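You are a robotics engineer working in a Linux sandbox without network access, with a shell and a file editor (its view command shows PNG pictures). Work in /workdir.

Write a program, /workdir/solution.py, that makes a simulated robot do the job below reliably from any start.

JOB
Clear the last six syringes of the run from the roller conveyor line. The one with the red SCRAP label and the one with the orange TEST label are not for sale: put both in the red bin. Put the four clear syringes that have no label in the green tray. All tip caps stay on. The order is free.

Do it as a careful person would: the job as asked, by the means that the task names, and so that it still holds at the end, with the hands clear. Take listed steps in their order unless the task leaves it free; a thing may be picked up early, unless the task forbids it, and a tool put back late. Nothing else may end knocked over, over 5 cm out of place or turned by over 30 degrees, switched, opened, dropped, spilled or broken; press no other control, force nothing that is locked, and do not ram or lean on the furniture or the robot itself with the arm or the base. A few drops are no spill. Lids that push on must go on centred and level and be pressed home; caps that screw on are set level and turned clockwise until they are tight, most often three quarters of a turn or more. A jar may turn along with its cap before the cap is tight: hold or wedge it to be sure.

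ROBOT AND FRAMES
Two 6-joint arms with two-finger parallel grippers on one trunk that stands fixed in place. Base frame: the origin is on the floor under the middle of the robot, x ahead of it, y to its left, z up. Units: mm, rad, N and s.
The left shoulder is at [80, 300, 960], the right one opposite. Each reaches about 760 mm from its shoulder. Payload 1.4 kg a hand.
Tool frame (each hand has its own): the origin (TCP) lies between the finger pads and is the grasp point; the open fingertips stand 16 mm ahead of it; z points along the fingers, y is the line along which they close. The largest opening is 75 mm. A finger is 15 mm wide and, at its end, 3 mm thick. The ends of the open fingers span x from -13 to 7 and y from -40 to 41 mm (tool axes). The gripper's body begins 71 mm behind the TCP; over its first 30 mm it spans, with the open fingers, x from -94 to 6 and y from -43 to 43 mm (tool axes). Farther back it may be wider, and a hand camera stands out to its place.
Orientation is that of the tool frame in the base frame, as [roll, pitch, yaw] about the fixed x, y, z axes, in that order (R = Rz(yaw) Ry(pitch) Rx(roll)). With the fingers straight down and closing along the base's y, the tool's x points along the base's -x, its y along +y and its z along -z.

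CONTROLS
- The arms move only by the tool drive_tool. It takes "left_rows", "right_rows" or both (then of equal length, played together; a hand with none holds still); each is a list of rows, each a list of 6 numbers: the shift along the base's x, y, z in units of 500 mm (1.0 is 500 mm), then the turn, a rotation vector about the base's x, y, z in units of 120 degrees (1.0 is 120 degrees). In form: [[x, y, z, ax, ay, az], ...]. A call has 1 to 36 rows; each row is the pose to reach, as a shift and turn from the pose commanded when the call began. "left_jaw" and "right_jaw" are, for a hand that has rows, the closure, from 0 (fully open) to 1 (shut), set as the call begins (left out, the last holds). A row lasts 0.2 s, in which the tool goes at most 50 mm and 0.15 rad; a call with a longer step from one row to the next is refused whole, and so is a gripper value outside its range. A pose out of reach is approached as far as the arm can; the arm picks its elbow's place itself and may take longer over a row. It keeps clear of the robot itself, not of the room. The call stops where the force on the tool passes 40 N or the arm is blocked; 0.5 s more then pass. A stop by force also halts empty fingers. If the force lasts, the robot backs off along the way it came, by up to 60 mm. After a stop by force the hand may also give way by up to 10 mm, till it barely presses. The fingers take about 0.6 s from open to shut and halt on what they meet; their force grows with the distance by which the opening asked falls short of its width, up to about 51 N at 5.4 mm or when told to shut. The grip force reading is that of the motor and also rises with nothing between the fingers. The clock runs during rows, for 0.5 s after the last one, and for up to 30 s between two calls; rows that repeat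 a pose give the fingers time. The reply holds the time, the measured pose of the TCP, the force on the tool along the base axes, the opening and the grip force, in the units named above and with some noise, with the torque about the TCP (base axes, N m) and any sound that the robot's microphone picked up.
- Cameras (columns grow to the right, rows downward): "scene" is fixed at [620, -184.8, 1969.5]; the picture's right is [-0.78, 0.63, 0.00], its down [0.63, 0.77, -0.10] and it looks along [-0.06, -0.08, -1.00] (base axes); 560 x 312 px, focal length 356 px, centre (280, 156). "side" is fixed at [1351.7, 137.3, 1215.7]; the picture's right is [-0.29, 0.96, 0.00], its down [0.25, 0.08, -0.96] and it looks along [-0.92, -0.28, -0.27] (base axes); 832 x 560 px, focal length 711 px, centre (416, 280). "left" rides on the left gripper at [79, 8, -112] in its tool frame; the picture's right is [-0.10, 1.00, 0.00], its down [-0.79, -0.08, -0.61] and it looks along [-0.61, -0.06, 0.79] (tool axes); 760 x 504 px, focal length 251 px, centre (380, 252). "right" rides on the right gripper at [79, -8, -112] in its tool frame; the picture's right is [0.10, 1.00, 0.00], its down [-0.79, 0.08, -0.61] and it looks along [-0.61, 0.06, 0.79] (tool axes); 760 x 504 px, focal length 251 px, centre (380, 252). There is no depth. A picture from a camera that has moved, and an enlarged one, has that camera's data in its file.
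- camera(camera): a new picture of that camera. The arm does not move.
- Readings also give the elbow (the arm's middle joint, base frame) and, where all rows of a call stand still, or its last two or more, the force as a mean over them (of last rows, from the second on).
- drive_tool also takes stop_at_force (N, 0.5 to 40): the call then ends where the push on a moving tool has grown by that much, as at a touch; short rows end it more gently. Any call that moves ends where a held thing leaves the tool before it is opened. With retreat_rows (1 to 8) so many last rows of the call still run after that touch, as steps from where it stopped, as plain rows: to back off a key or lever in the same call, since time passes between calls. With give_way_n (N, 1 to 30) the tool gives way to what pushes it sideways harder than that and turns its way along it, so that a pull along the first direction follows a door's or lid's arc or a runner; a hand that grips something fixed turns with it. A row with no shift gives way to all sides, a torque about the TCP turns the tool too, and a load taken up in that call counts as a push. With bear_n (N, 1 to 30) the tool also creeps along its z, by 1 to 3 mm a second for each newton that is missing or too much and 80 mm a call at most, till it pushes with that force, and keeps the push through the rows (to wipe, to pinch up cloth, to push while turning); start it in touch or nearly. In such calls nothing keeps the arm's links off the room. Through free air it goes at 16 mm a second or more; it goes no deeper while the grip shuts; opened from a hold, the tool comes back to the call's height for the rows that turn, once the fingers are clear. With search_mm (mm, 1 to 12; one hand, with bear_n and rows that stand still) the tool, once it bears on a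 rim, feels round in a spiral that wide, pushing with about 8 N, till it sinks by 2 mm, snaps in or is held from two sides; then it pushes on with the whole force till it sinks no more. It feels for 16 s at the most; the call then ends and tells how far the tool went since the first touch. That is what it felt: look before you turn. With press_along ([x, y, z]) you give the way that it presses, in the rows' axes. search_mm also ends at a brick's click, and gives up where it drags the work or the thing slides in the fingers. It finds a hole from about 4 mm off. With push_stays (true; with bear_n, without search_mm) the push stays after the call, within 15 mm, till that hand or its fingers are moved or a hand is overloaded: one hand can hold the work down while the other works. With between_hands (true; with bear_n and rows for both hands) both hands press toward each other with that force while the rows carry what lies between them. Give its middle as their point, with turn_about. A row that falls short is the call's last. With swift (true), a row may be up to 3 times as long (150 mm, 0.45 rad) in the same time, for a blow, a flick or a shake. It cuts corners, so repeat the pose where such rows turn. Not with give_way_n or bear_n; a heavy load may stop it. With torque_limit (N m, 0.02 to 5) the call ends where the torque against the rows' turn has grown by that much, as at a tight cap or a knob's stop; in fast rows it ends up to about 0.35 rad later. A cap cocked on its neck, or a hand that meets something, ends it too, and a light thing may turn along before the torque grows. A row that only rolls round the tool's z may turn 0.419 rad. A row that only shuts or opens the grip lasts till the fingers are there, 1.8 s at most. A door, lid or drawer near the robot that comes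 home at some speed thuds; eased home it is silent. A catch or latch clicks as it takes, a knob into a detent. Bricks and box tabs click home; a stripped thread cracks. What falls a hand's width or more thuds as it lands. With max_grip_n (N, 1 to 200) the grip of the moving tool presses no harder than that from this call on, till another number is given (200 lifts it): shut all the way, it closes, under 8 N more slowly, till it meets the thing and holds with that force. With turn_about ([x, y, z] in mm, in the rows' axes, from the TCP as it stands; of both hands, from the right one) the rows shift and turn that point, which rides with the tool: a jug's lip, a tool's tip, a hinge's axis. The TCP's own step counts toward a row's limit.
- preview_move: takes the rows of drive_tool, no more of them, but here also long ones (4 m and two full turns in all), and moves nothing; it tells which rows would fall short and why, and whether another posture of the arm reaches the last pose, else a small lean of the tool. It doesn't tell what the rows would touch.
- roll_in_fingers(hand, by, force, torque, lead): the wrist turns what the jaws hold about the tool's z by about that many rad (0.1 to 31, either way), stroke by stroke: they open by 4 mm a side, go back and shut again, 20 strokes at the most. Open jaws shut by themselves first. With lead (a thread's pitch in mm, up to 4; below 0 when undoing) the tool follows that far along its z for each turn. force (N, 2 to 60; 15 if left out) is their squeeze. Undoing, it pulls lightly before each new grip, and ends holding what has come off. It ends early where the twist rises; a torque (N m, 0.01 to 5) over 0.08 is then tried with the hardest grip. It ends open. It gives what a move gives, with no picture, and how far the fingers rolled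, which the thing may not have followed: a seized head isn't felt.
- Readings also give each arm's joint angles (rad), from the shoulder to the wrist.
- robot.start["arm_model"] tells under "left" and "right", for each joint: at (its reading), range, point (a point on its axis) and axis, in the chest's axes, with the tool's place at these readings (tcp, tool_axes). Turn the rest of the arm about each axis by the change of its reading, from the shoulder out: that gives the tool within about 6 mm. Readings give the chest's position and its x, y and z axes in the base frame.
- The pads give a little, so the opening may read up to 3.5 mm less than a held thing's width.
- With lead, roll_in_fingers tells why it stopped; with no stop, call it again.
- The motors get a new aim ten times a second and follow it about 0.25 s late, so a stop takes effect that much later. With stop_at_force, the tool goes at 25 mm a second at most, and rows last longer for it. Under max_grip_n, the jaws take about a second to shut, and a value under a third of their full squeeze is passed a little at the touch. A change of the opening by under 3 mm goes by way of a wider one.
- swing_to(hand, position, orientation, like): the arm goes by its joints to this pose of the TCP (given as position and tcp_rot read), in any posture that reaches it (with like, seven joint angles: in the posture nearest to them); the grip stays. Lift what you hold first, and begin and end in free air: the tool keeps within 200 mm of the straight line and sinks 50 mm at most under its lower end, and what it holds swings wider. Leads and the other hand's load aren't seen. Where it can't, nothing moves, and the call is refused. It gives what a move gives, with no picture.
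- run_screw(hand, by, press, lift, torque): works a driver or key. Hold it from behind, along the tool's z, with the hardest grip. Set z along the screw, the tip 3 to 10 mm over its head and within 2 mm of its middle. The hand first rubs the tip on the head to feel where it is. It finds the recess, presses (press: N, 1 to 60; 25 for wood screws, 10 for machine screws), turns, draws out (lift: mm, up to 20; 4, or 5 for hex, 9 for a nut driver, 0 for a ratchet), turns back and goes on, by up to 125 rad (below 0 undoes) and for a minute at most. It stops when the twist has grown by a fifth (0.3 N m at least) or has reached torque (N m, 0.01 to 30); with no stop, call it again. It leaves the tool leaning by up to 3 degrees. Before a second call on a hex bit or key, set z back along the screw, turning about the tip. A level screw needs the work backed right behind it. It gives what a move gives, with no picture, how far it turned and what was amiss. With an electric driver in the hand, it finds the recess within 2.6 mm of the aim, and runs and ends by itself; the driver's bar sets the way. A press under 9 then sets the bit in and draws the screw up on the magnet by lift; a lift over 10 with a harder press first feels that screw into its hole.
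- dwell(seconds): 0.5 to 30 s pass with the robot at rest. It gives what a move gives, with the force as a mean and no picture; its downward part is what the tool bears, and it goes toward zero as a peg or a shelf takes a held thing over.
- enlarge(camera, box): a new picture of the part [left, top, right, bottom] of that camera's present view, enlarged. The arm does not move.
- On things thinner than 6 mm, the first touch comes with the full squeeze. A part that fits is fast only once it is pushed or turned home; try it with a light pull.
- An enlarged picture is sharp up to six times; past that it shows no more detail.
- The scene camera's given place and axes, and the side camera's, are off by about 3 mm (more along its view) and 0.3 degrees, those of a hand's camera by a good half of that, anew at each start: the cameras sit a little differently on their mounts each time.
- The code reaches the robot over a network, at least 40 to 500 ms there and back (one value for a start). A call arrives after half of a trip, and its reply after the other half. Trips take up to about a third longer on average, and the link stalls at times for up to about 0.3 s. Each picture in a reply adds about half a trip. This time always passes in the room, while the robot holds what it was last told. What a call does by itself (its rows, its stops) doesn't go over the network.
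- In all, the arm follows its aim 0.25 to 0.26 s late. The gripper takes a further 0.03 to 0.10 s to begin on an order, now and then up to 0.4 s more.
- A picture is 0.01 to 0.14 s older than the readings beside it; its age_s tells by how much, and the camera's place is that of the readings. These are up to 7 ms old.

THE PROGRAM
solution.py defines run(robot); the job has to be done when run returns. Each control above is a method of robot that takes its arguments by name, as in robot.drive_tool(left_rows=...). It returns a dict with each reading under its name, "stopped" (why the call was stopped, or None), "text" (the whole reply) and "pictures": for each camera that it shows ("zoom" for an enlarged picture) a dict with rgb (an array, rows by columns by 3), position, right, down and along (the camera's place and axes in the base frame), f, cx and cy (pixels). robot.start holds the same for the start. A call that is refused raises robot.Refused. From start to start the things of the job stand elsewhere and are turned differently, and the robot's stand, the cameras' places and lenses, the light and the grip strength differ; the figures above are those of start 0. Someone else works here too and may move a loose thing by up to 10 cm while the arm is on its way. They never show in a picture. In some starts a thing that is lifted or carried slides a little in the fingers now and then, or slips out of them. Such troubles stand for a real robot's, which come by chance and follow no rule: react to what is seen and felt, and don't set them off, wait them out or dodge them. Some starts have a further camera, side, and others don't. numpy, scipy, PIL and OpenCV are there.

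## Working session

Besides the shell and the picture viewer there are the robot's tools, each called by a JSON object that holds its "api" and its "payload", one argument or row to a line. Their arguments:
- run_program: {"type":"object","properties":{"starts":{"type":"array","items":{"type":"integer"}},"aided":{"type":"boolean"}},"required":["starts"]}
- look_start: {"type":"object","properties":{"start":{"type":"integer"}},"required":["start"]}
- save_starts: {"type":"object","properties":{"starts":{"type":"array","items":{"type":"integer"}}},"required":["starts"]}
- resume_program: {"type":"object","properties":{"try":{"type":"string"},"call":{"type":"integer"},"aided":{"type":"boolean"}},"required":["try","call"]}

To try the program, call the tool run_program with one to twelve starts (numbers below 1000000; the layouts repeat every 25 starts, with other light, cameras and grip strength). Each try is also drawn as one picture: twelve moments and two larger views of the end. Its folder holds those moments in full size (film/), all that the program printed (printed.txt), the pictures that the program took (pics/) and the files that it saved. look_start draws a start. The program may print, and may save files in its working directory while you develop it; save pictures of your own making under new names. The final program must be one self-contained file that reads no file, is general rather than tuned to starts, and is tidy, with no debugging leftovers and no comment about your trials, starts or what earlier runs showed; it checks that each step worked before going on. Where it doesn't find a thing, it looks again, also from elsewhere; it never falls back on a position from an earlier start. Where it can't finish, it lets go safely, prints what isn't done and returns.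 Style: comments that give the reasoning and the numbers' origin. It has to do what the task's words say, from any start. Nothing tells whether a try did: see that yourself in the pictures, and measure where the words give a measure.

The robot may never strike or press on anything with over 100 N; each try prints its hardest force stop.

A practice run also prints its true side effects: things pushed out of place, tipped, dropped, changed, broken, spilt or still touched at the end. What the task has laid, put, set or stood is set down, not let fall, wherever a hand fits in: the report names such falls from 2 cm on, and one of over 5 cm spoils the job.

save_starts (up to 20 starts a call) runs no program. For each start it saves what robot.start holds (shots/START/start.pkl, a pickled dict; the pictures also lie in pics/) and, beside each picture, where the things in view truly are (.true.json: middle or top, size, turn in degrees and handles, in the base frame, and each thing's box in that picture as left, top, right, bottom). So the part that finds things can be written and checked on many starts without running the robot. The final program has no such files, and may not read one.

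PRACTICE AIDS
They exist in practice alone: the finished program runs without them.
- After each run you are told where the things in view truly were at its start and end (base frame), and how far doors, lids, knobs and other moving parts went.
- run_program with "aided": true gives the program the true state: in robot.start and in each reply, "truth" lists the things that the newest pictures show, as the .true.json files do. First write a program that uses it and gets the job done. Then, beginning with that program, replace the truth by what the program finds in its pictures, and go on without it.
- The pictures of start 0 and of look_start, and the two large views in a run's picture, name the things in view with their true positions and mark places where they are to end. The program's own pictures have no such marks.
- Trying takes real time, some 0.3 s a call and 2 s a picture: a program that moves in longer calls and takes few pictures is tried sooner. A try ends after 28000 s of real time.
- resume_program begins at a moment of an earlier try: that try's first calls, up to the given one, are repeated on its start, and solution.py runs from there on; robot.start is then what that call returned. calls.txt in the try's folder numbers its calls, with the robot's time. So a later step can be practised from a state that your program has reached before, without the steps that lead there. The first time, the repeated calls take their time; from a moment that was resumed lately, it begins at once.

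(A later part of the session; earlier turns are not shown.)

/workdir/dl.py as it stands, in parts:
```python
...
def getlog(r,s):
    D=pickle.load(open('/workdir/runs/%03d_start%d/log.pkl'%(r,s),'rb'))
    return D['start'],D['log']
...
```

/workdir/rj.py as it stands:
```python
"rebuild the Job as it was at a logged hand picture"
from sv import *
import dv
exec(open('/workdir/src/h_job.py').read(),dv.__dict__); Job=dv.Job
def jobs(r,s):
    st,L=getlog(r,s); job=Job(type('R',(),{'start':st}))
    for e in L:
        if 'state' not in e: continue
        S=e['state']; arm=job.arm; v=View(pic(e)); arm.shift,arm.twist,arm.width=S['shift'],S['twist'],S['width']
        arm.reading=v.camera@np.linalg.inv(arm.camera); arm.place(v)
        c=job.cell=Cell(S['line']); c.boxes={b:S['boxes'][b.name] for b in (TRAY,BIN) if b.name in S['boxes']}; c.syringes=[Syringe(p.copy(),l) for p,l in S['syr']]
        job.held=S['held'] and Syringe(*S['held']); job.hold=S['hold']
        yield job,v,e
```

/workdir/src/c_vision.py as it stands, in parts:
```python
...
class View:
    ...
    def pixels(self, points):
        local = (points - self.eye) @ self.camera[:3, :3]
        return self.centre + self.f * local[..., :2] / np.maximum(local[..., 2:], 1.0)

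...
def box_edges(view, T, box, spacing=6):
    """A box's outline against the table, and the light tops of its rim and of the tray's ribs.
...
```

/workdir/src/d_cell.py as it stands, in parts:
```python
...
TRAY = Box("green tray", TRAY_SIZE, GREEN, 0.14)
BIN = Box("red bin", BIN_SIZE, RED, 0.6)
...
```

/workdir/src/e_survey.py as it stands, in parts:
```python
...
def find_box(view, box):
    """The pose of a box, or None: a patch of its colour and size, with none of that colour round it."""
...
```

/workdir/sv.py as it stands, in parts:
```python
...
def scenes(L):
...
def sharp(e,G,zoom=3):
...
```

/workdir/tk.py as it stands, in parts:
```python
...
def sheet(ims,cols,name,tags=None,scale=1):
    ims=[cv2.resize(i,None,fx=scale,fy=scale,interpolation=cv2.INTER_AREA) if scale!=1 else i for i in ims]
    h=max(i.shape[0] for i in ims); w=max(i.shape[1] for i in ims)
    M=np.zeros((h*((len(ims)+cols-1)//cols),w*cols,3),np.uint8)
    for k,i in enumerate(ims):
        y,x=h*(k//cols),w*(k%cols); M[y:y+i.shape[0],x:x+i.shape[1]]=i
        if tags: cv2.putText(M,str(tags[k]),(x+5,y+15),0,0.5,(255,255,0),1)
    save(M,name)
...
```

```bash
cd /workdir; cat src/h_job.py; cat dev.py x_drop.py ed.py nn.sh
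```

```text
# ---------------------------------------------------------------- the job

# Places from the arm's foot at which the folded arm hides nothing of the work from above.
PARKS = ([150, 190], [220, 20])


class Job:
    def __init__(self, robot):
        self.robot, self.arm, self.cell = robot, Arm(robot), Cell()
        self.held = None        # the syringe in the fingers; its pose is where it was picked up
        self.hold = None        # the tool's pose in the frame of that syringe
        self.pinch = IN_VALLEY  # how it is held
        self.errors = {}        # the hand's error as last measured at the conveyor and at each box
        self.before = None      # the first view of the whole cell from above
        self.tries = []         # the places at which a syringe was reached for, and how

    # ---- looking at the whole cell

    def folded(self, offset, z, pitch):
        place = np.append(self.arm.reach.foot[:2] + offset, z)
        return pose(tool_turn(self.arm.reach.bearing(place), pitch, 0), place)

    def scene_view(self):
        x, y = grid(*(np.arange(low, high, 40) for low, high in AREA.T))
        points = np.c_[x, y, np.full(len(x), LINE_TOP)]
        points = points[np.linalg.norm(points - self.arm.reach.foot, axis=1) < FARTHEST + HALF_LENGTH]
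        if self.cell.complete:
            points = points[self.cell.within_bounds(points)]
        view = sharpened(self.robot, self.robot.camera(camera="scene")["pictures"]["scene"], points)
        view.hidden = covered(view, self.arm.reach.solids(self.arm.pose))
        return view

    def overviews(self, known):
        """Views of the cell, each from elsewhere, with the earlier view to compare it with."""
        arm = self.arm
        if self.held:
            # A syringe waits low over the rollers, in case it slips.
            self.carry_to(shifted(self.release_at(LINE), HOVER * UP), known)
            yield self.scene_view(), None
            return
        for offset in PARKS:
            arm.travel(self.folded(offset, 1020, -20 * DEG), known.blocks())
            yield self.scene_view(), self.before
        for bearing in np.array([25, -15, -55]) * DEG:
            arm.travel(self.folded(330 * np.array([np.cos(bearing), np.sin(bearing)]), 1080, -10 * DEG), [], right_jaw=0.0)
            view = arm.look()
            if self.cell.complete:
                self.locate_hand(view, LINE, 7, 3, spread=12)
            view.hidden = covered(view, arm.reach.solids(arm.pose)[:3] + hand_solids(arm.pose, arm.width))
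            yield view, None

    def survey(self):
        """Find the boxes and the syringes anew, and look from elsewhere while any is missing."""
        known, foot = self.cell, self.arm.reach.foot
        cell = Cell(known.line, known.blocked)
        if self.held:
            # The hand will hide part of the conveyor, so what lay there is taken to lie there still.
            cell.syringes = [s for s in known.syringes if known.over_line(s.pose[:3, 3])]
        for view, before in self.overviews(known):
            for box in (TRAY, BIN):
                T = None if box in cell.boxes else find_box(view, box)
                if T is not None:
                    cell.boxes[box] = T
            if cell.line is None and TRAY in cell.boxes:
                cell.line = find_line(view, (cell.boxes[TRAY][:3, 3] + foot) / 2)
            if not cell.complete:
                continue
            self.cell = cell
            for syringe in find_syringes(view, cell, before, foot):
                is_hidden = self.held and cell.over_line(syringe.pose[:3, 3])
                if len(cell.syringes) < COUNT and not is_hidden and not any(map(syringe.coincides, cell.syringes)):
                    cell.syringes.append(syringe)
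            if self.before is None and view.eye[2] > 1500:
                view.hidden |= covered(view, [box_solid(T, box) for box, T in cell.boxes.items()]
                                       + [solid for s in cell.syringes for solid in syringe_solids(s.pose)])
                self.before = view
            note("survey", len(cell.syringes), [(*T[:2, 3].round().tolist(), round(heading_of(T) / DEG)) for T in cell.boxes.values()])
            if len(cell.syringes) == COUNT:
                break
        if not cell.complete:
            raise Trouble("the conveyor, the tray or the bin was not found")

    # ---- looking with the hand's camera

    def load(self):
        return carry(np.linalg.inv(self.hold), LOAD) if self.held else np.zeros((0, 3))

    def visible_in(self, view, with_load=True, with_bin=False):
        """A filter that drops the edges which the hand, its load or the bin may cover."""
        solids = hand_solids(self.arm.pose, self.arm.width)
        if with_bin:
            solids.append(box_solid(self.cell.boxes[BIN], BIN))
        if with_load and self.held:
            solids += syringe_solids(self.arm.pose @ np.linalg.inv(self.hold))
        return uncovered(view, solids)

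    def landmark_edges(self, view, landmark, move, spread):
        """The edges of a box, or of the rollers by the hand and of the syringes between them."""
        cell, tool = self.cell, self.arm.pose[:3, 3]
        if landmark is not LINE:
            inside = [solid for s in cell.syringes if cell.box_round(s.pose[:3, 3]) is landmark
                      for solid in syringe_solids(move @ s.pose)]
            # The bin's rim is above its syringes, but they hide the tray's ribs.
            return uncovered(view, inside * (landmark is TRAY))(box_edges(view, move @ cell.boxes[landmark], landmark))
        middle = round(place_in(cell.line, tool)[1] / PITCH)
        near = [s for s in cell.syringes if cell.in_valley(s.pose)
                and abs(place_in(cell.line, s.pose[:3, 3])[1] / PITCH - middle) < spread + 1]
        edges = outlines(view, rollers(move @ cell.line, middle - spread, middle + spread)
                         + [(syringe_solids(move @ s.pose), LIGHT, 4.0) for s in near])
        return edges and Cell(move @ cell.line).above_covers(edges, view.eye)

    def locate_hand(self, view, landmark, mm, degrees, spread=4):
        """Correct the hand's pose by a thing whose place is known; tells whether it was found."""
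        visible = self.visible_in(view, with_bin=landmark is TRAY)
        # The rollers all look alike, so a wider search could only mistake one for its neighbour.
        fit = fit_edges(view, lambda move: visible(self.landmark_edges(view, landmark, move, spread)),
                        twists(mm * np.eye(3), degrees * DEG * np.eye(3)), self.arm.pose[:3, 3],
                        restarts=0 if landmark is LINE else 16)
        if fit.support < 0.55 or (landmark is not LINE and fit.weakest < 0.15):
            return False
        self.arm.is_at(np.linalg.inv(fit.move) @ self.arm.pose)
        self.arm.place(view)
        return True

    def sight(self, landmark, rough=False, needed=True):
        """Find the hand by the conveyor or a box. After a long move it may be off by some 7 mm
        and 3 degrees, after a short one by a third of that."""
        view = self.arm.look()
        if self.locate_hand(view, landmark, *((7, 3) if rough else (2.5, 1))):
            self.errors[landmark] = self.arm.shift, self.arm.twist
        elif needed:
            raise Trouble(f"the {landmark.name} does not look as expected")
        return view

    def expect_error_of(self, landmark):
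        self.arm.shift, self.arm.twist = self.errors.get(landmark, (self.arm.shift, self.arm.twist))

    def sight_syringe(self, view, syringe, rough=False):
        """Correct a syringe's pose; from above, it may even have been seen the wrong way round."""
        cell, visible = self.cell, self.visible_in(view)
        if rough:
            support, T = cell.search_syringe(view, syringe.pose, syringe.pose[:3, 3] + 1e4 * UP, [0, -12, 12], visible)
        else:
            fit = cell.fit_syringe(view, syringe.pose, 3, visible)
            support, T = fit.support, fit.move @ syringe.pose
        if support < 0.55:
            raise Trouble("a syringe is not where it was")
        syringe.pose = T

    def sight_load(self, view):
        """Measure how the syringe sits in the fingers; it can slide and swivel between the pads."""
        self.check_grip()
        tool, visible = self.arm.pose, self.visible_in(view, with_load=False)
        believed, pinched = tool @ np.linalg.inv(self.hold), carry(tool, TIP[None])[0]
        along, across, upward = believed[:3, 0], tool[:3, 1], believed[:3, 2]
        # Fingertips that stood on the rollers hold the barrel at a well-known depth.
        depth = 0.7 if self.pinch is IN_VALLEY else 2.0
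        freedom = twists([2 * along, depth * upward, 0.2 * across], [1.5 * DEG * across, DEG * upward])

        def fit_from(slide, swivel, yaw):
            R = turn((swivel * across + yaw * upward) * DEG)
            T = pose(R, pinched - R @ pinched) @ shifted(believed, slide * along)
            fit = fit_edges(view, lambda move: visible(outlines(view, [(syringe_solids(move @ T), ANY, 3.5)], 3)),
                            freedom, pinched)
            return fit.support, fit.move @ T, np.hypot(slide, swivel)

        support, T, _ = fit_from(0, 0, 0)
        first = support
        if support < 0.75:
            # Seen almost end on, many poses look alike; a big change needs better evidence.
            starts = grid(np.arange(-18, 19, 9), np.arange(-18, 19, 6), [-4, 0, 4])
            found = max(map(fit_from, *starts), key=lambda found: found[0] - 0.003 * found[2])
            if found[0] > 0.84:
                support, T, _ = found
        note('load', '%.2f %.2f' % (first, support), place_in(believed, T[:3, 3]).round(1), (turn_of(believed[:3, :3].T @ T[:3, :3]) / DEG).round(1))
        if support < 0.6:
            raise Trouble("the syringe sits askew in the fingers")
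        self.hold = np.linalg.inv(T) @ tool

    # ---- moving a syringe

    def is_gripping(self):
        """The pads give a little, so the opening reads up to 3.5 mm less than what they hold."""
        return -4 < self.arm.width - self.pinch.thickness < 1.5

    def check_grip(self):
        if not self.is_gripping():
            raise Trouble("the syringe is not between the fingers")

    def pick(self, syringe, pinch):
        arm, cell = self.arm, self.cell
        landmark, in_valley = cell.landmark_by(syringe), cell.in_valley(syringe.pose)

        def over(height):
            return shifted(syringe.pose @ grasp, height * UP)

        for _ in range(3):
            grasp, planned = choose_grasp(arm, cell, syringe, pinch), syringe.pose
            if grasp is None:
                raise Trouble("the fingers cannot get at a syringe")
            arm.travel(over(HOVER), cell.blocks(), right_jaw=1 - pinch.opening / 75)
            self.sight_syringe(self.sight(landmark, rough=True, needed=in_valley), syringe, rough=True)
            if planned[:3, 0] @ syringe.pose[:3, 0] > 0.95 and arm.reach.slack(arm.as_read(over(10))) > 3:
                break
        note("grasp", (arm.angles(over(0)) / DEG).round(), grasp[0, 3].round(), arm.reach.slack(arm.as_read(over(0))).round())
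        if cell.is_done(syringe):
            raise Trouble("a syringe is in its place after all")
        if in_valley:
            arm.play([arm.as_read(over(28))])
        elif not arm.lower(over(28)):
            raise Trouble("something is in the way of the hand")
        # The fingertips pass the syringe with 3 to 8 mm to spare, so they must be within 3 mm.
        for height in (20, 16, 13):
            arm.creep(over(height))
            self.sight_syringe(self.sight(landmark, needed=in_valley), syringe)
            if abs(place_in(over(height), arm.pose[:3, 3])[1]) < 3:
                break
        arm.creep(over(9))
        arm.creep(over(-pinch.press))
        note("pressed", (arm.pose[:3, 3] - over(0)[:3, 3]).round(1))
        self.pinch = pinch
        arm.grip(0)
        note("shut", arm.width, (arm.pose[:3, 3] - over(0)[:3, 3]).round(1))
        self.check_grip()
        # The pads centre the syringe between them, but touch too little of it to turn it.
        local = np.linalg.inv(arm.pose) @ syringe.pose
        pinched = local[:3, 3] + local[:3, 0] * place_in(local, TIP)[0]
        self.held, self.hold = syringe, np.linalg.inv(shifted(local, [0, -pinched[1], 0]))
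        cell.syringes.remove(syringe)
        arm.rise(HOVER)
        self.check_grip()
        # Shut on the cap, the fingers hide the whole syringe from the hand's camera.
        if pinch is not BY_CAP:
            self.sight_load(arm.look())

    def carry_to(self, goal, cell):
        """Carry the syringe along the conveyor and over the table, not across the gap to the floor.
        The hand stays higher than the bin near the boxes, since these may have been moved."""
        arm = self.arm
        blocks = cell.blocks() + [block(T, 0, 0, 200, 200, TABLE_Z + box.size[2]) for box, T in cell.boxes.items()]
        ends = [place for place in (arm.pose[:3, 3], goal[:3, 3]) if cell.over_line(place)]
        if len(ends) == 1:
            across, _, height = place_in(cell.line, ends[0])
            corner = carry(cell.line, np.array([[across, place_in(cell.line, cell.boxes[TRAY][:3, 3])[1], height]]))[0]
            way = polyline([ends[0], corner], 10)
            way = way[np.linalg.norm((way - arm.reach.foot)[:, :2], axis=1) < 580]
            if len(way) > 3:
                on_line = arm.pose if cell.over_line(arm.pose[:3, 3]) else goal
                arm.travel(pose(on_line[:3, :3], way[-1]), cell.blocks(), self.load())
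        arm.travel(goal, blocks, self.load())
        self.check_grip()

    def set_down(self, release):
        """Lower the syringe, let go and draw the hand out."""
        arm = self.arm
        top = arm.pose[2, 3] - release[2, 3]
        if not arm.lower(release):
            self.cell.blocked.append((release @ np.linalg.inv(self.hold))[:3, 3])
            raise Trouble("something is in the way of the syringe")
        self.check_grip()
        arm.grip(LET_GO_OPENING)
        note("opened", arm.width)
        if arm.width < LET_GO_OPENING - 1.2:
            # Something holds the fingers from outside, and would be lifted along.
            arm.grip(arm.width - 3.2)
        self.held = None
        arm.rise(top + 20)

    def release_at(self, place, near=None):
        arm = self.arm
        (cost, release, spot), = releases(arm, self.cell, place, self.hold[None], near)
        note("release", round(min(cost, 999)), ((release @ np.linalg.inv(self.hold))[:3, 3] - spot[:3, 3]).round(1), (arm.angles(release) / DEG).round(), arm.reach.slack(arm.as_read(release)).round())
        if not np.isfinite(cost):
            raise Trouble(f"the {place.name} is out of reach")
        return release

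    def put(self):
        arm, cell, box = self.arm, self.cell, self.held.box
        self.expect_error_of(box)
        release = self.release_at(box)
        self.carry_to(release, cell)
        self.sight_load(self.sight(box, rough=True))
        release = self.release_at(box, release)
        for _ in range(3):
            # Half way through the gap over the rim, the joints already bear as they will at the end.
            arm.travel(shifted(release, 20 * UP), cell.blocks(), self.load())
            arm.creep(pose(release[:3, :3], np.append(release[:2, 3], arm.pose[2, 3] - TRAVEL_GAP / 2)))
            self.sight_load(self.sight(box))
            release = self.release_at(box, release)
            if np.linalg.norm(release[:2, 3] - arm.pose[:2, 3]) < 6:
                break
        self.set_down(release)

    def lay_back(self):
        """Lay the syringe on the rollers, to take hold of it anew."""
        self.expect_error_of(LINE)
        release = self.release_at(LINE)
        self.carry_to(shifted(release, HOVER * UP), self.cell)
        self.sight(LINE, rough=True, needed=False)
        self.set_down(release)

    def let_go(self):
        """The last resort: lower the syringe onto whatever lies below, feeling for it, and open."""
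        for _ in range(15):
            height = self.arm.pose[2, 3]
            self.arm.creep(shifted(self.arm.pose, -10 * UP))
            if self.arm.pose[2, 3] > height - 3:
                break
        self.held = None
        self.back_off()

    def back_off(self):
        """After a trouble: keep a syringe that is still held well, let go of anything else, and rise."""
        if not (self.held and self.is_gripping()):
            self.held = None
            self.arm.grip(max(self.arm.width + 8, LET_GO_OPENING))
        self.arm.rise(np.clip(TABLE_Z + BIN_SIZE[2] + HOVER - self.arm.pose[2, 3], 10, None))

    # ---- the whole

    def next_pick(self):
        """The misplaced syringe to take next and its pinch, or None. Loose ones go first, from the
        top; then those by the tray, so that none is carried over another. What was missed twice
        waits; so does a fetch by the cap, which needs free valleys."""
        cell, options = self.cell, []
        for syringe in (s for s in cell.syringes if not cell.is_done(s)):
            place = syringe.pose[:3, 3]
            if cell.in_valley(syringe.pose):
                ways, rank = (IN_VALLEY, BY_CAP), cell.beyond(TRAY, place)
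            else:
                ways, rank = (IN_TRAY if cell.box_round(place) is TRAY else LOOSE,), -place[2]
            for pinch in ways:
                tried = sum(np.linalg.norm(place - old) < 15 and how is pinch for old, how in self.tries)
                if tried < 4:
                    options.append(((tried // 2, pinch is BY_CAP, rank), syringe, pinch))
        for _, syringe, pinch in sorted(options, key=lambda option: option[0]):
            self.expect_error_of(cell.landmark_by(syringe))
            if choose_grasp(self.arm, cell, syringe, pinch) is not None:
                self.tries.append((syringe.pose[:3, 3], pinch))
                return syringe, pinch
        return None

    def step(self, troubles):
        """Look at the cell and move one syringe; tells whether there was any to move. After three
        troubles in a row, a syringe that is still held is laid down, to be taken anew."""
        self.survey()
        if self.held and troubles >= 3:
            self.lay_back()
            return True
        if not self.held:
            chosen = self.next_pick()
            if chosen is None:
                return False
            note("---", chosen[0].pose[:3, 3].round(), chosen[0].labelled, chosen[1].thickness)
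            self.pick(*chosen)
        if self.pinch is BY_CAP:
            self.lay_back()
        else:
            self.put()
        return True

    def attempt(self, action, *arguments):
        """The action's result, or None after a trouble, from which the hand has then backed off."""
        try:
            return action(*arguments)
        except (Trouble, self.robot.Refused) as trouble:
            print(f"Backing off, since {trouble}.")
            note("TROUBLE", trouble)
        with suppress(Trouble, self.robot.Refused):
            self.back_off()
        return None

    def work(self):
        troubles = 0        # in a row
        for _ in range(5 * COUNT):
            moved = self.attempt(self.step, troubles)
            if moved is False:
                return
            troubles = 0 if moved else troubles + 1
            if troubles >= 10:
                break
        if self.held:
            self.attempt(self.lay_back)
        if self.held:
            self.attempt(self.let_go)
        self.attempt(self.survey)

    def report(self):
        for box, wanted in ((TRAY, 4), (BIN, 2)):
            there = sum(s.box is box and self.cell.is_done(s) for s in self.cell.syringes)
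            print(f"{'Done' if there == wanted else 'NOT DONE'}: {there} of {wanted} syringes seen in the {box.name}.")


def run(robot):
    job = Job(robot)
    job.work()
    job.report()

# ---- development only
import pickle, time
LOG=[]; NOTE=[]; VERB=True
def note(*a):
    print('%5.1f'%NOW[0],*a,file=open('notes.txt','a'))
    if a[0] in ('CALL',): print('%5.1f'%NOW[0],*a)
NOW=[0.0]
class Spy:
    def __init__(s,r): s.r=r; s.start=r.start; s.Refused=r.Refused; s.truth=r.start.get('truth'); s.n=0
    def __getattr__(s,name):
        def call(**kw):
            r=getattr(s.r,name)(**kw); s.n+=1
            NOW[0]=r.get('time',NOW[0])
            if r.get('truth'): s.truth=r['truth']
            e={k:v for k,v in r.items() if k!='pictures'}; e['pics']={k:{**p,'rgb':cv2.imencode('.jpg',p['rgb'],[cv2.IMWRITE_JPEG_QUALITY,95,cv2.IMWRITE_JPEG_SAMPLING_FACTOR,cv2.IMWRITE_JPEG_SAMPLING_FACTOR_444])[1]} for k,p in (r.get('pictures') or {}).items()}
            LOG.append(dict(n=s.n,name=name,kw=kw,**e))
            if r.get('stopped') or 'sound' in r.get('text','').lower() or 'hear' in r.get('text','').lower(): note('CALL',s.n,r.get('stopped'),r['text'][r['text'].find('heard'):][:60])
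            return r
        return call
_fit=fit_edges; FITS=[]
def fit_edges(view,edges_at,freedom,pivot,restarts=0):
    import sys
    F=_fit(view,edges_at,freedom,pivot,restarts); who=sys._getframe(1).f_code.co_name
    if who in('locate_hand','fit_syringe'): who=sys._getframe(2).f_code.co_name+'*'
    if view.rgb.shape[1]>1000 or who.startswith('<gen'):
        if not who.startswith('<gen'): note(' fit -',who,'%.2f %.2f'%(F.support,F.weakest))
        return F
    im=view.rgb.copy(); e=edges_at(F.move)
    if e is not None and len(e.points):
        for p,r in zip(view.pixels(e.points),responses(view,e,2)[:,1:4].max(1)): cv2.circle(im,tuple(np.int32(np.round(p))),1,(0,255,0) if r>.25 else (255,0,255),-1)
    txt='%s %.2f %.2f %s %s'%(who,F.support,F.weakest,(carry(F.move,pivot[None])[0]-pivot).round(1),np.degrees(turn_of(F.move[:3,:3])).round(1))
    cv2.imwrite('fit%03d.jpg'%len(FITS),cv2.putText(im[...,::-1].copy(),'%d '%len(FITS)+txt,(5,im.shape[0]-8),0,.5,(0,255,255),1)); note(' fit',len(FITS),txt); FITS.append(txt)
    return F
import copy
_look=Arm.look; JOB=[]; _init=Job.__init__
def init(s,r): JOB.append(s); _init(s,r)
def look(s):
    j=JOB[0]; v=_look(s); c=j.cell
    LOG[-1]['state']=copy.deepcopy(dict(shift=s.shift,twist=s.twist,width=s.width,hold=j.hold,held=j.held and (j.held.pose,j.held.labelled),line=c.line,boxes={b.name:T for b,T in c.boxes.items()},syr=[(y.pose,y.labelled) for y in c.syringes],fit=len(FITS))); return v
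Arm.look=look; Job.__init__=init
_run=run
def run(robot):
    robot=Spy(robot)
    try: _run(robot)
    finally: pickle.dump(dict(start={k:v for k,v in robot.start.items()},log=LOG),open('log.pkl','wb'))

# ---- development only: open the fingers at a random moment of a carry
_play=Arm.play; _carry=Job.carry_to; DROP=dict(on=False,n=0); RND=np.random.default_rng()
def carry_to(s,goal,cell):
    DROP['on']=DROP['n']<5 and RND.random()<0.6
    try: _carry(s,goal,cell)
    finally: DROP['on']=False
def play(s,aims,step=25.0,wait=0,**o):
    if DROP['on'] and len(aims)>4 and (RND.random()<0.35 or not JOB[0].cell.over_line(aims[-1][:3,3]) or not JOB[0].cell.over_line(aims[0][:3,3])):
        k=int(RND.integers(1,len(aims)-1)); DROP['on']=False; DROP['n']+=1
        _play(s,aims[:k],step); note('CALL drop',s.pose[:3,3].round())
        _play(s,aims[k:k+4],step,right_jaw=0.6); _play(s,[s.aim],wait=3,right_jaw=1.0); raise Trouble('dev drop')
    _play(s,aims,step,wait,**o)
Arm.play=play; Job.carry_to=carry_to
def sub(p,*pairs):
    p='/workdir/src/'+[f for f in __import__('os').listdir('/workdir/src') if f.startswith(p)][0]; s=open(p).read()
    for a,b in pairs:
        assert s.count(a)==1,(p,a,s.count(a)); s=s.replace(a,b)
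    open(p,'w').write(s)
#!/bin/bash
# nn.sh run start...: compact notes
r=$(printf %03d $1); shift
for s in "$@"; do echo "== $s"; grep -e chose -e shut -e TROUBLE -e '---' -e opened -e CALL -e 'survey [0-5]' runs/${r}_start$s/notes.txt | cut -c1-75 | sed 's/^ *[0-9.]* \(chose\|shut\|opened\)/\1/; s/yaw 0 //' | awk '{printf "%s | ", $0} /TROUBLE|opened/ {print ""}' | sed 's/  */ /g'; done
```

```bash
cd /workdir; cat t6.py t9.py fits.py t_conv.py t_vis.py; ls runs/018_start1 | head -20; grep -v fit_from runs/018_start1/notes.txt | grep -e survey | head -30
```

```text
"offline surveys against truth (aided runs) or counts; t6.py run:start[:k,k] ; pictures with -p"
from tv import *
import dv
ROWS=[]
dv.note=lambda *a:ROWS.append(a[1:]) if a[0]=='spot' else None
def surveys(r,s,ks=None):
    st,L=getlog(r,s); R=Reach(st); before=None; line=None
    for k,(e,G) in enumerate(scenes(L)):
        if ks and k and k not in ks: continue
        d=[x for x in L[:e['n']] if x['name']=='drive_tool'][-1]
        v=sharp(e,G); v.hidden=covered(v,R.solids(rd(d))); c=Cell(line); c.boxes={b:find_box(v,b) for b in (TRAY,BIN)}
        if any(T is None for T in c.boxes.values()): print(r,s,k,'box missing'); continue
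        if line is None: line=c.line=find_line(v,(c.boxes[TRAY][:3,3]+FOOT)/2)
        ROWS.clear(); held=14<d['right_width']<19.5
        for y in find_syringes(v,c,None if held else before,FOOT):
            if not any(map(y.coincides,c.syringes)): c.syringes.append(y)
        if not held: yield k,v,c,e,before
        if before is None: v.hidden|=covered(v,[box_solid(T_, box) for box, T_ in c.boxes.items()]+[solid for s_ in c.syringes for solid in syringe_solids(s_.pose)]); before=v
if __name__=='__main__':
    ims=[];tags=[]
    for a in [a for a in sys.argv[1:] if a[0]!='-']:
        r,s,*ks=a.split(':'); ks=ks and list(map(int,ks[0].split(','))); t=time.time(); cnt=[]
        for k,v,c,e,before in surveys(int(r),int(s),ks):
            if ks and k not in ks: continue
            out=[]; tr=[np.array(t['centre']) for t in e.get('truth') or [] if t['name'].endswith('syringe')]
            for y in c.syringes:
                p=carry(y.pose,np.array([[-9.5,0,0]]))[0]; kind='V' if c.in_valley(y.pose) else 'D' if c.is_done(y) else 'o'
                if tr:
                    d=min((q-p for q in tr),key=np.linalg.norm); d=np.r_[d@y.pose[:3,0],d@y.pose[:3,1],d[2]]
                    out.append(kind+('' if kind!='o' and np.abs(d).max()<6 else str(d.round().astype(int))))
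                else: out.append(kind)
            cnt.append('%d:'%k+''.join(out))
            if '-p' in sys.argv:
                im=v.rgb.copy()
                for y in c.syringes:
                    for p in v.pixels(outlines(v,[(syringe_solids(y.pose),0,1)],4).points): cv2.circle(im,tuple(np.int32(np.round(p))),0,(255,255,0) if not c.is_done(y) else (0,0,255),-1)
                T=level(*(c.boxes[TRAY][:3,3]+[-90,-70,0]),0); ims.append(topmap(v,im,T,w=420,h=560,z=885,res=1.0)); tags.append('%s %d'%(s,k))
            if '-v' in sys.argv: print(k,*ROWS,sep='\n   ')
        print(a,' '.join('%s'%x for x in cnt),'%.0fs'%(time.time()-t))
    if ims: sheet(ims,3,'a',tags)
from rj import *
r,s,t0,t1=map(int,sys.argv[1:5]); st,L=getlog(r,s); now=0
J={e['n']:(job.arm.pose.copy(),job.hold,job.cell.boxes[TRAY],job.held) for job,v,e in jobs(r,s) if job.cell.complete}
for e in L:
    now=e.get('time',now)
    if not t0<=now<=t1: continue
    print(e['n'],e['name'],now,e.get('right_position'),e.get('right_width'),e.get('right_ft_force'),len(e['kw'].get('right_rows',[])),list(e['pics']))
    if e['n'] in J and J[e['n']][3]:
        T,H,tr,_=J[e['n']]; S=T@np.linalg.inv(H); print('    believed',carry(S,np.array([[-9.5,0,0],[56.5,0,0]])).round(),'tray',tr[:3,3].round())
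    if e.get('truth') and e['pics']: print('    ',[(t['name'],t['centre']) for t in e['truth'] if t['name'] in('syringe','syringe tray','tip cap') and t['centre'][1]>-480])
import sys,glob,cv2
from tk import *
ims=[]
for a in sys.argv[1:]:
    r,s,ks=a.split(':'); d='/workdir/runs/%03d_start%s'%(int(r),s)
    ims+=[cv2.imread(d+'/fit%03d.jpg'%int(k))[...,::-1] for k in ks.split(',')]
sheet(ims,2,'a',scale=0.85)
from rj import *
R=[(17,56),(17,58),(17,60),(17,66),(15,100),(15,54),(16,25),(17,61)]
rnd=np.random.default_rng(1); F=[]; _f=dv.fit_edges
def spy(*a,**k): F.append(_f(*a,**k)); return F[-1]
dv.fit_edges=spy; rows=[]; t=time.time()
for r,s in R:
    for job,v,e in jobs(r,s):
        if job.held and job.cell.complete:
            b=job.cell.box_round(job.arm.pose[:3,3])
            if not b: continue
            arm=job.arm; T00=arm.pose; ok=job.locate_hand(v,b,2.5,1); f=F[-1]
            if not ok or f.support<.8 or f.weakest<.3:
                ok2=job.locate_hand(v,b,7,3); print(s,e['state']['fit'],b.name,'fine %.2f %.2f rough %.2f %.2f'%(f.support,f.weakest,F[-1].support,F[-1].weakest),(arm.pose[:3,3]-T00[:3,3]).round(1))
            T0=arm.pose
            for i in range(2):
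                arm.is_at(pose(turn(rnd.normal(size=3)*2.5*DEG)@T0[:3,:3],T0[:3,3]+5*rnd.normal(size=3))); arm.place(v)
                ok=job.locate_hand(v,b,7,3); T=np.linalg.inv(F[-1].move)@arm.pose if not ok else arm.pose
                rows.append((b is BIN,ok,np.linalg.norm(T[:3,3]-T0[:3,3]),np.linalg.norm(turn_of(T[:3,:3]@T0[:3,:3].T))/DEG,F[-1].support,F[-1].weakest))
rows=np.array(rows)
for isb in (0,1):
    x=rows[rows[:,0]==isb]; print('bin' if isb else 'tray',len(x),'accepted',x[:,1].mean().round(3),'err pct 50/90/98',np.percentile(x[x[:,1]>0,2],[50,90,98]).round(1),np.percentile(x[x[:,1]>0,3],[50,90,98]).round(1))
print(time.time()-t)
"how much of the tray the hand camera sees at the low look, per layout"
from dv import *
import dv
class R: pass
N=[]
dv.note=lambda *a:N.append(a)
for s in map(int,sys.argv[1:] or range(25)):
    r=R(); r.start=TR.start(s); arm=Arm(r); W=true_world(TR.things(s)); c=Cell(); c.line=W['line']; c.boxes={TRAY:W['tray'],BIN:W['bin']}
    c.syringes=[Syringe(S,n!='syringe') for S,n in W['syr']]; out=[]; v=View(r.start['pictures']['right'])
    for y in sorted(c.syringes,key=lambda y:c.beyond(TRAY,y.pose[:3,3])):
        H=choose_grasp(arm,c,y,IN_VALLEY)
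        if H is None: y.pose=free_valleys(c,arm.reach.foot)[0][free_valleys(c,arm.reach.foot)[1].argmin()]; H=choose_grasp(arm,c,y,IN_VALLEY)
        n=N[-1]; c.syringes.remove(y)
        cost,TT,sp=releases(arm,c,y.box,H[None])[0]
        if y.box is TRAY:
            T=shifted(TT,20*UP); T=shifted(T,UP*(max(lift_needed(carry(T,np.concatenate([hand_points(17),carry(np.linalg.inv(H),LOAD)])),20,c.blocks()),0)-10))
            v.camera=T@arm.camera; e=box_edges(v,c.boxes[TRAY],TRAY); a=uncovered(v,hand_solids(T,17))(e); b=uncovered(v,hand_solids(T,17)+[box_solid(c.boxes[BIN],BIN)])(e)
            out.append('p%3d d%2.0f s%2.0f c%2.0f %3d/%3d'%(n[2],(TT@np.linalg.inv(H))[2,3]-sp[2,3],min(99,arm.reach.slack(TT)),cost,len(b.points),len(a.points)))
        y.pose=sp; c.syringes.append(y)
    print('%2d'%s,' | '.join(out))
calls.txt
film
film.png
fit000.jpg
fit001.jpg
fit002.jpg
fit003.jpg
fit004.jpg
fit005.jpg
fit006.jpg
fit007.jpg
fit008.jpg
fit009.jpg
fit010.jpg
fit011.jpg
fit012.jpg
fit013.jpg
fit014.jpg
fit015.jpg
fit016.jpg
  4.5 survey 6 [(633.0, -325.0, 89), (630.0, -177.0, 0)]
 62.9 survey 6 [(633.0, -325.0, 89), (630.0, -177.0, 0)]
122.4 survey 6 [(633.0, -325.0, 89), (630.0, -177.0, 0)]
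166.0 survey 6 [(633.0, -325.0, 89), (630.0, -177.0, 0)]
205.6 survey 6 [(633.0, -325.0, 89), (630.0, -177.0, 0)]
245.7 survey 6 [(633.0, -325.0, 89), (630.0, -177.0, 0)]
301.8 survey 6 [(633.0, -325.0, 89), (630.0, -177.0, 0)]
340.4 survey 6 [(633.0, -325.0, 89), (630.0, -177.0, 0)]
405.2 survey 6 [(633.0, -325.0, 89), (630.0, -177.0, 0)]
```

```bash
cd /workdir; cat tv.py dv.py rj.py tk.py truth.py | head -150; cat t_box.py
```

```text
"tv.py run:start:k,k  top map of k-th scene survey with true syringe axes (aided) and notes' spots"
from sv import *
import re
def truth_syr(T):
    caps=[np.array(t['centre']) for t in T if t['name']=='tip cap']; out=[]
    for t in T:
        if t['name'].endswith('syringe'):
            c=np.array(t['centre'],float); h=np.radians(t['yaw'])+np.pi/2; d=np.array([np.cos(h),np.sin(h),0])
            if t['name']!='syringe': d=-d
            for q in caps:
                if abs(np.linalg.norm(q-c)-66)<3 and abs(unit(q-c)@d)>0.9: d=unit(q-c)
            out.append((t['name'],c+9.5*d,d))
    return out
if __name__=='__main__':
    ims=[];tags=[]
    for a in sys.argv[1:]:
        r,s,ks=a.split(':'); st,L=getlog(int(r),int(s)); S=list(scenes(L)); print([(i,round(e['time'])if 'time' in e else e['n']) for i,(e,G) in enumerate(S)])
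        for k in map(int,ks.split(',')):
            v=sharp(*S[k]); W=true_world(TR.things(int(s)%25)); c=W['tray'][:3,3]+[-40,-20,0]; T=level(*c,0)
            ims.append(topmap(v,v.rgb,T,w=420,h=560,z=885,res=1.0)); tags.append('%s %d'%(s,k))
    sheet(ims,3,'a',tags)
import glob,pickle,time,sys
exec(''.join(open(f).read() for f in sorted(glob.glob('/workdir/src/[a-g]_*.py'))))
from tk import sheet,save,lastrun,load
import truth as TR
def draw(view,edges,k=2,crop=None):
    im=cv2.resize(view.rgb,None,fx=k,fy=k,interpolation=cv2.INTER_CUBIC)
    if edges is not None:
        R=responses(view,edges,2)[:,1:4].max(1)
        for p,n,r,rd in zip((view.pixels(edges.points)+.5)*k-.5,edges.normals,R,edges.ridge):
            cv2.circle(im,tuple(np.int32(np.round(p))),1,((0,255,0) if not rd else (0,255,255)) if r>.25 else (255,0,255),-1)
    return im if crop is None else im[crop[1]*k:crop[3]*k,crop[0]*k:crop[2]*k]
def true_world(T):
    W={'syr':[]}
    ch=[t for t in T if t['name']=='roller chain'][0]; ax=-np.array(ch['axis']); ax=unit(ax); h=np.arctan2(ax[1],ax[0])+np.pi/2
    for t in T:
        if t['name'].endswith('syringe'):
            hh=np.radians(t['yaw'])+np.pi/2; hh=hh if np.cos(hh-h)>0 else hh+np.pi
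            W['syr'].append((level(*t['centre'],hh)@level(9.5,0,0,0),t['name']))
        if t['name']=='syringe tray': W['tray']=level(*t['centre'][:2],TABLE_Z,np.radians(t['yaw']+90))
        if t['name']=='reject bin': W['bin']=level(*t['centre'][:2],TABLE_Z,np.radians(t['yaw']+90))
    L=level(*ch['centre'][:2],ROLLER_Z,h)
    ys=np.array([place_in(L,S[:3,3])[1] for S,_ in W['syr']]); ph=np.angle(np.exp(2j*np.pi*ys/PITCH).sum())/2/np.pi*PITCH
    W['line']=L@level(0,ph+PITCH/2,0,0)
    for i,(S,n) in enumerate(W['syr']):
        l=place_in(W['line'],S[:3,3]); W['syr'][i]=(W['line']@level(l[0],(np.round(l[1]/PITCH-.5)+.5)*PITCH,VALLEY_Z-ROLLER_Z,0),n)
    return W
def note(*a): pass
"rebuild the Job as it was at a logged hand picture"
from sv import *
import dv
exec(open('/workdir/src/h_job.py').read(),dv.__dict__); Job=dv.Job
def jobs(r,s):
    st,L=getlog(r,s); job=Job(type('R',(),{'start':st}))
    for e in L:
        if 'state' not in e: continue
        S=e['state']; arm=job.arm; v=View(pic(e)); arm.shift,arm.twist,arm.width=S['shift'],S['twist'],S['width']
        arm.reading=v.camera@np.linalg.inv(arm.camera); arm.place(v)
        c=job.cell=Cell(S['line']); c.boxes={b:S['boxes'][b.name] for b in (TRAY,BIN) if b.name in S['boxes']}; c.syringes=[Syringe(p.copy(),l) for p,l in S['syr']]
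        job.held=S['held'] and Syringe(*S['held']); job.hold=S['hold']
        yield job,v,e
import numpy as np, cv2, json, pickle
from PIL import Image
def proj(p,X):
    d=np.asarray(X,float)-p['position']; z=d@p['along']
    return np.stack([p['cx']+p['f']*(d@p['right'])/z, p['cy']+p['f']*(d@p['down'])/z],-1)
def ray(p,u,v):
    return np.asarray(p['along'])+np.multiply.outer((np.asarray(u)-p['cx'])/p['f'],p['right'])+np.multiply.outer((np.asarray(v)-p['cy'])/p['f'],p['down'])
def hit(p,u,v,z):
    d=ray(p,u,v); return p['position']+d*((z-p['position'][2])/d[...,2])[...,None]
def ortho(p,c,z,w,h,res,yaw=0):
    a=np.array([np.cos(yaw),np.sin(yaw),0]); b=np.array([np.sin(yaw),-np.cos(yaw),0])
    U,V=np.meshgrid(np.arange(-w/2,w/2,res),np.arange(-h/2,h/2,res))
    X=np.array([c[0],c[1],z])+U[...,None]*a+V[...,None]*b
    q=(proj(p,X)-0.5).astype(np.float32)
    return cv2.remap(p['rgb'],q[...,0],q[...,1],cv2.INTER_CUBIC)
def load(path):
    p=json.load(open(path+'.json'))
    p={k:(np.array(v) if isinstance(v,list) else v) for k,v in p.items()}
    p['rgb']=np.array(Image.open(path+'.png').convert('RGB')); return p
def grid(im,w,h,res,step=10):
    im=im.copy()
    for x in np.arange(-(w//2//step)*step,w/2,step):
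        u=int(round((x+w/2)/res)); cv2.line(im,(u,0),(u,8 if x%50 else 20),(255,255,0),1)
        if x%20==0: cv2.putText(im,str(int(x)),(u-8,32),0,0.35,(255,255,0))
    for y in np.arange(-(h//2//step)*step,h/2,step):
        v=int(round((y+h/2)/res)); cv2.line(im,(0,v),(8 if y%50 else 20,v),(255,255,0),1)
        cv2.putText(im,str(int(y)),(22,v+4),0,0.35,(255,255,0))
    return im
def save(im,name): Image.fromarray(im).save('/workdir/view/'+name+'.png')
import glob
def lastrun(n=1): return sorted(glob.glob('/workdir/runs/*'))[-n]
def sheet(ims,cols,name,tags=None,scale=1):
    ims=[cv2.resize(i,None,fx=scale,fy=scale,interpolation=cv2.INTER_AREA) if scale!=1 else i for i in ims]
    h=max(i.shape[0] for i in ims); w=max(i.shape[1] for i in ims)
    M=np.zeros((h*((len(ims)+cols-1)//cols),w*cols,3),np.uint8)
    for k,i in enumerate(ims):
        y,x=h*(k//cols),w*(k%cols); M[y:y+i.shape[0],x:x+i.shape[1]]=i
        if tags: cv2.putText(M,str(tags[k]),(x+5,y+15),0,0.5,(255,255,0),1)
    save(M,name)
def scat(x,y,c,xl,yl,w=250,h=200,title=''):
    im=np.full((h,w,3),255,np.uint8); X=lambda v:int((v-xl[0])/(xl[1]-xl[0])*(w-1)); Y=lambda v:int((yl[1]-v)/(yl[1]-yl[0])*(h-1))
    for k in np.linspace(*yl,9): cv2.line(im,(0,Y(k)),(w,Y(k)),(225,225,225))
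    cv2.line(im,(X(0),0),(X(0),h),(120,120,120)); cv2.line(im,(0,Y(0)),(w,Y(0)),(120,120,120)); cv2.rectangle(im,(0,0),(w-1,h-1),(0,0,0))
    c=np.asarray(c,float); c=(c-c.min())/(np.ptp(c)+1e-9)
    for a,b,k in zip(x,y,c): cv2.circle(im,(X(a),Y(np.clip(b,*yl))),2,(int(255*k),0,int(255*(1-k))),-1)
    return cv2.putText(im,title,(3,12),0,.4,(0,0,0))
import json,pickle,numpy as np
def things(s):
    out=[]
    for c in ['scene','side','right','left']:
        try: d=json.load(open(f'/workdir/shots/{s}/pics/000_{c}.true.json'))
        except FileNotFoundError: continue
        for t in d['things']:
            if not any(o['name']==t['name'] and o['centre']==t['centre'] for o in out): out.append(t)
    return out
def start(s): return pickle.load(open(f'/workdir/shots/{s}/start.pkl','rb'))
from rj import *
R=[(15,100),(15,113),(15,51),(15,52),(15,53),(15,54),(16,2),(16,9),(16,25),(16,1)]
for r,s in R:
    st,L=getlog(r,s); S=list(scenes(L)); out=[]; F=[]; _f=dv.fit_edges
    def spy(*a): F.append(_f(*a)); return F[-1]
    dv.fit_edges=spy
    for k in (0,-1):
        v=sharp(*S[k])
        for b in (TRAY,BIN): T=find_box(v,b); out.append('%.2f'%F[-1].support)
    sup={TRAY:[],BIN:[]}
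    for job,v,e in jobs(r,s):
        if job.held and job.cell.complete:
            b=job.cell.box_round(job.arm.pose[:3,3])
            if b: job.locate_hand(v,b,7,3); sup[b].append((F[-1].support,F[-1].weakest))
    dv.fit_edges=_f
    print(r,s,out,*['%s min %s med %s'%(b.name,np.min(x,0).round(2),np.median(x,0).round(2)) for b,x in sup.items() if x])
```

```bash
cd /workdir; python - <<'E'
from tv import *
st,L=getlog(18,1)
for k,(e,G) in enumerate(scenes(L)):
    print(k,[(t['name'],t.get('centre'),t.get('size'),t.get('turn_deg',t.get('turn'))) for t in e.get('truth') or [] if 'tray' in t['name'] or 'bin' in t['name']])
    if k==0:
        v=sharp(e,G); im=v.rgb.copy()
        for b in (TRAY,BIN):
            T=find_box(v,b); print(T[:3,3])
            for p in v.pixels(box_edges(v,T,b,4).points): cv2.circle(im,tuple(np.int32(np.round(p))),0,(255,0,255),-1)
        c=np.int32(v.pixels(np.array([633,-280,880.])))
        sheet([im[c[1]-200:c[1]+200,c[0]-250:c[0]+250]],1,'a',scale=2.5)
E
```

```text
0 [('syringe tray', [636.0, -345.0, 870.0], [142.0, 176.0, 20.0], None), ('reject bin', [635.0, -175.0, 897.0], [125.0, 185.0, 75.0], None)]
[ 632.47267969 -325.24683077  860.        ]
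[ 630.25083268 -177.06639344  860.        ]
1 [('syringe tray', [636.0, -345.0, 870.0], [142.0, 176.0, 20.0], None), ('reject bin', [635.0, -175.0, 897.0], [125.0, 185.0, 75.0], None)]
2 [('syringe tray', [636.0, -345.0, 870.0], [142.0, 176.0, 20.0], None), ('reject bin', [635.0, -175.0, 897.0], [125.0, 185.0, 75.0], None)]
3 [('syringe tray', [636.0, -345.0, 870.0], [142.0, 176.0, 20.0], None), ('reject bin', [635.0, -175.0, 897.0], [125.0, 185.0, 75.0], None)]
4 [('syringe tray', [636.0, -345.0, 870.0], [142.0, 176.0, 20.0], None), ('reject bin', [635.0, -175.0, 897.0], [125.0, 185.0, 75.0], None)]
5 [('syringe tray', [636.0, -345.0, 870.0], [142.0, 176.0, 20.0], None), ('reject bin', [635.0, -175.0, 897.0], [125.0, 185.0, 75.0], None)]
6 [('syringe tray', [636.0, -345.0, 870.0], [142.0, 176.0, 20.0], None), ('reject bin', [635.0, -175.0, 897.0], [125.0, 185.0, 75.0], None)]
7 [('syringe tray', [636.0, -345.0, 870.0], [142.0, 176.0, 20.0], None), ('reject bin', [635.0, -175.0, 897.0], [125.0, 185.0, 75.0], None)]
8 [('syringe tray', [636.0, -345.0, 870.0], [142.0, 176.0, 20.0], None), ('reject bin', [635.0, -175.0, 897.0], [125.0, 185.0, 75.0], None)]
```

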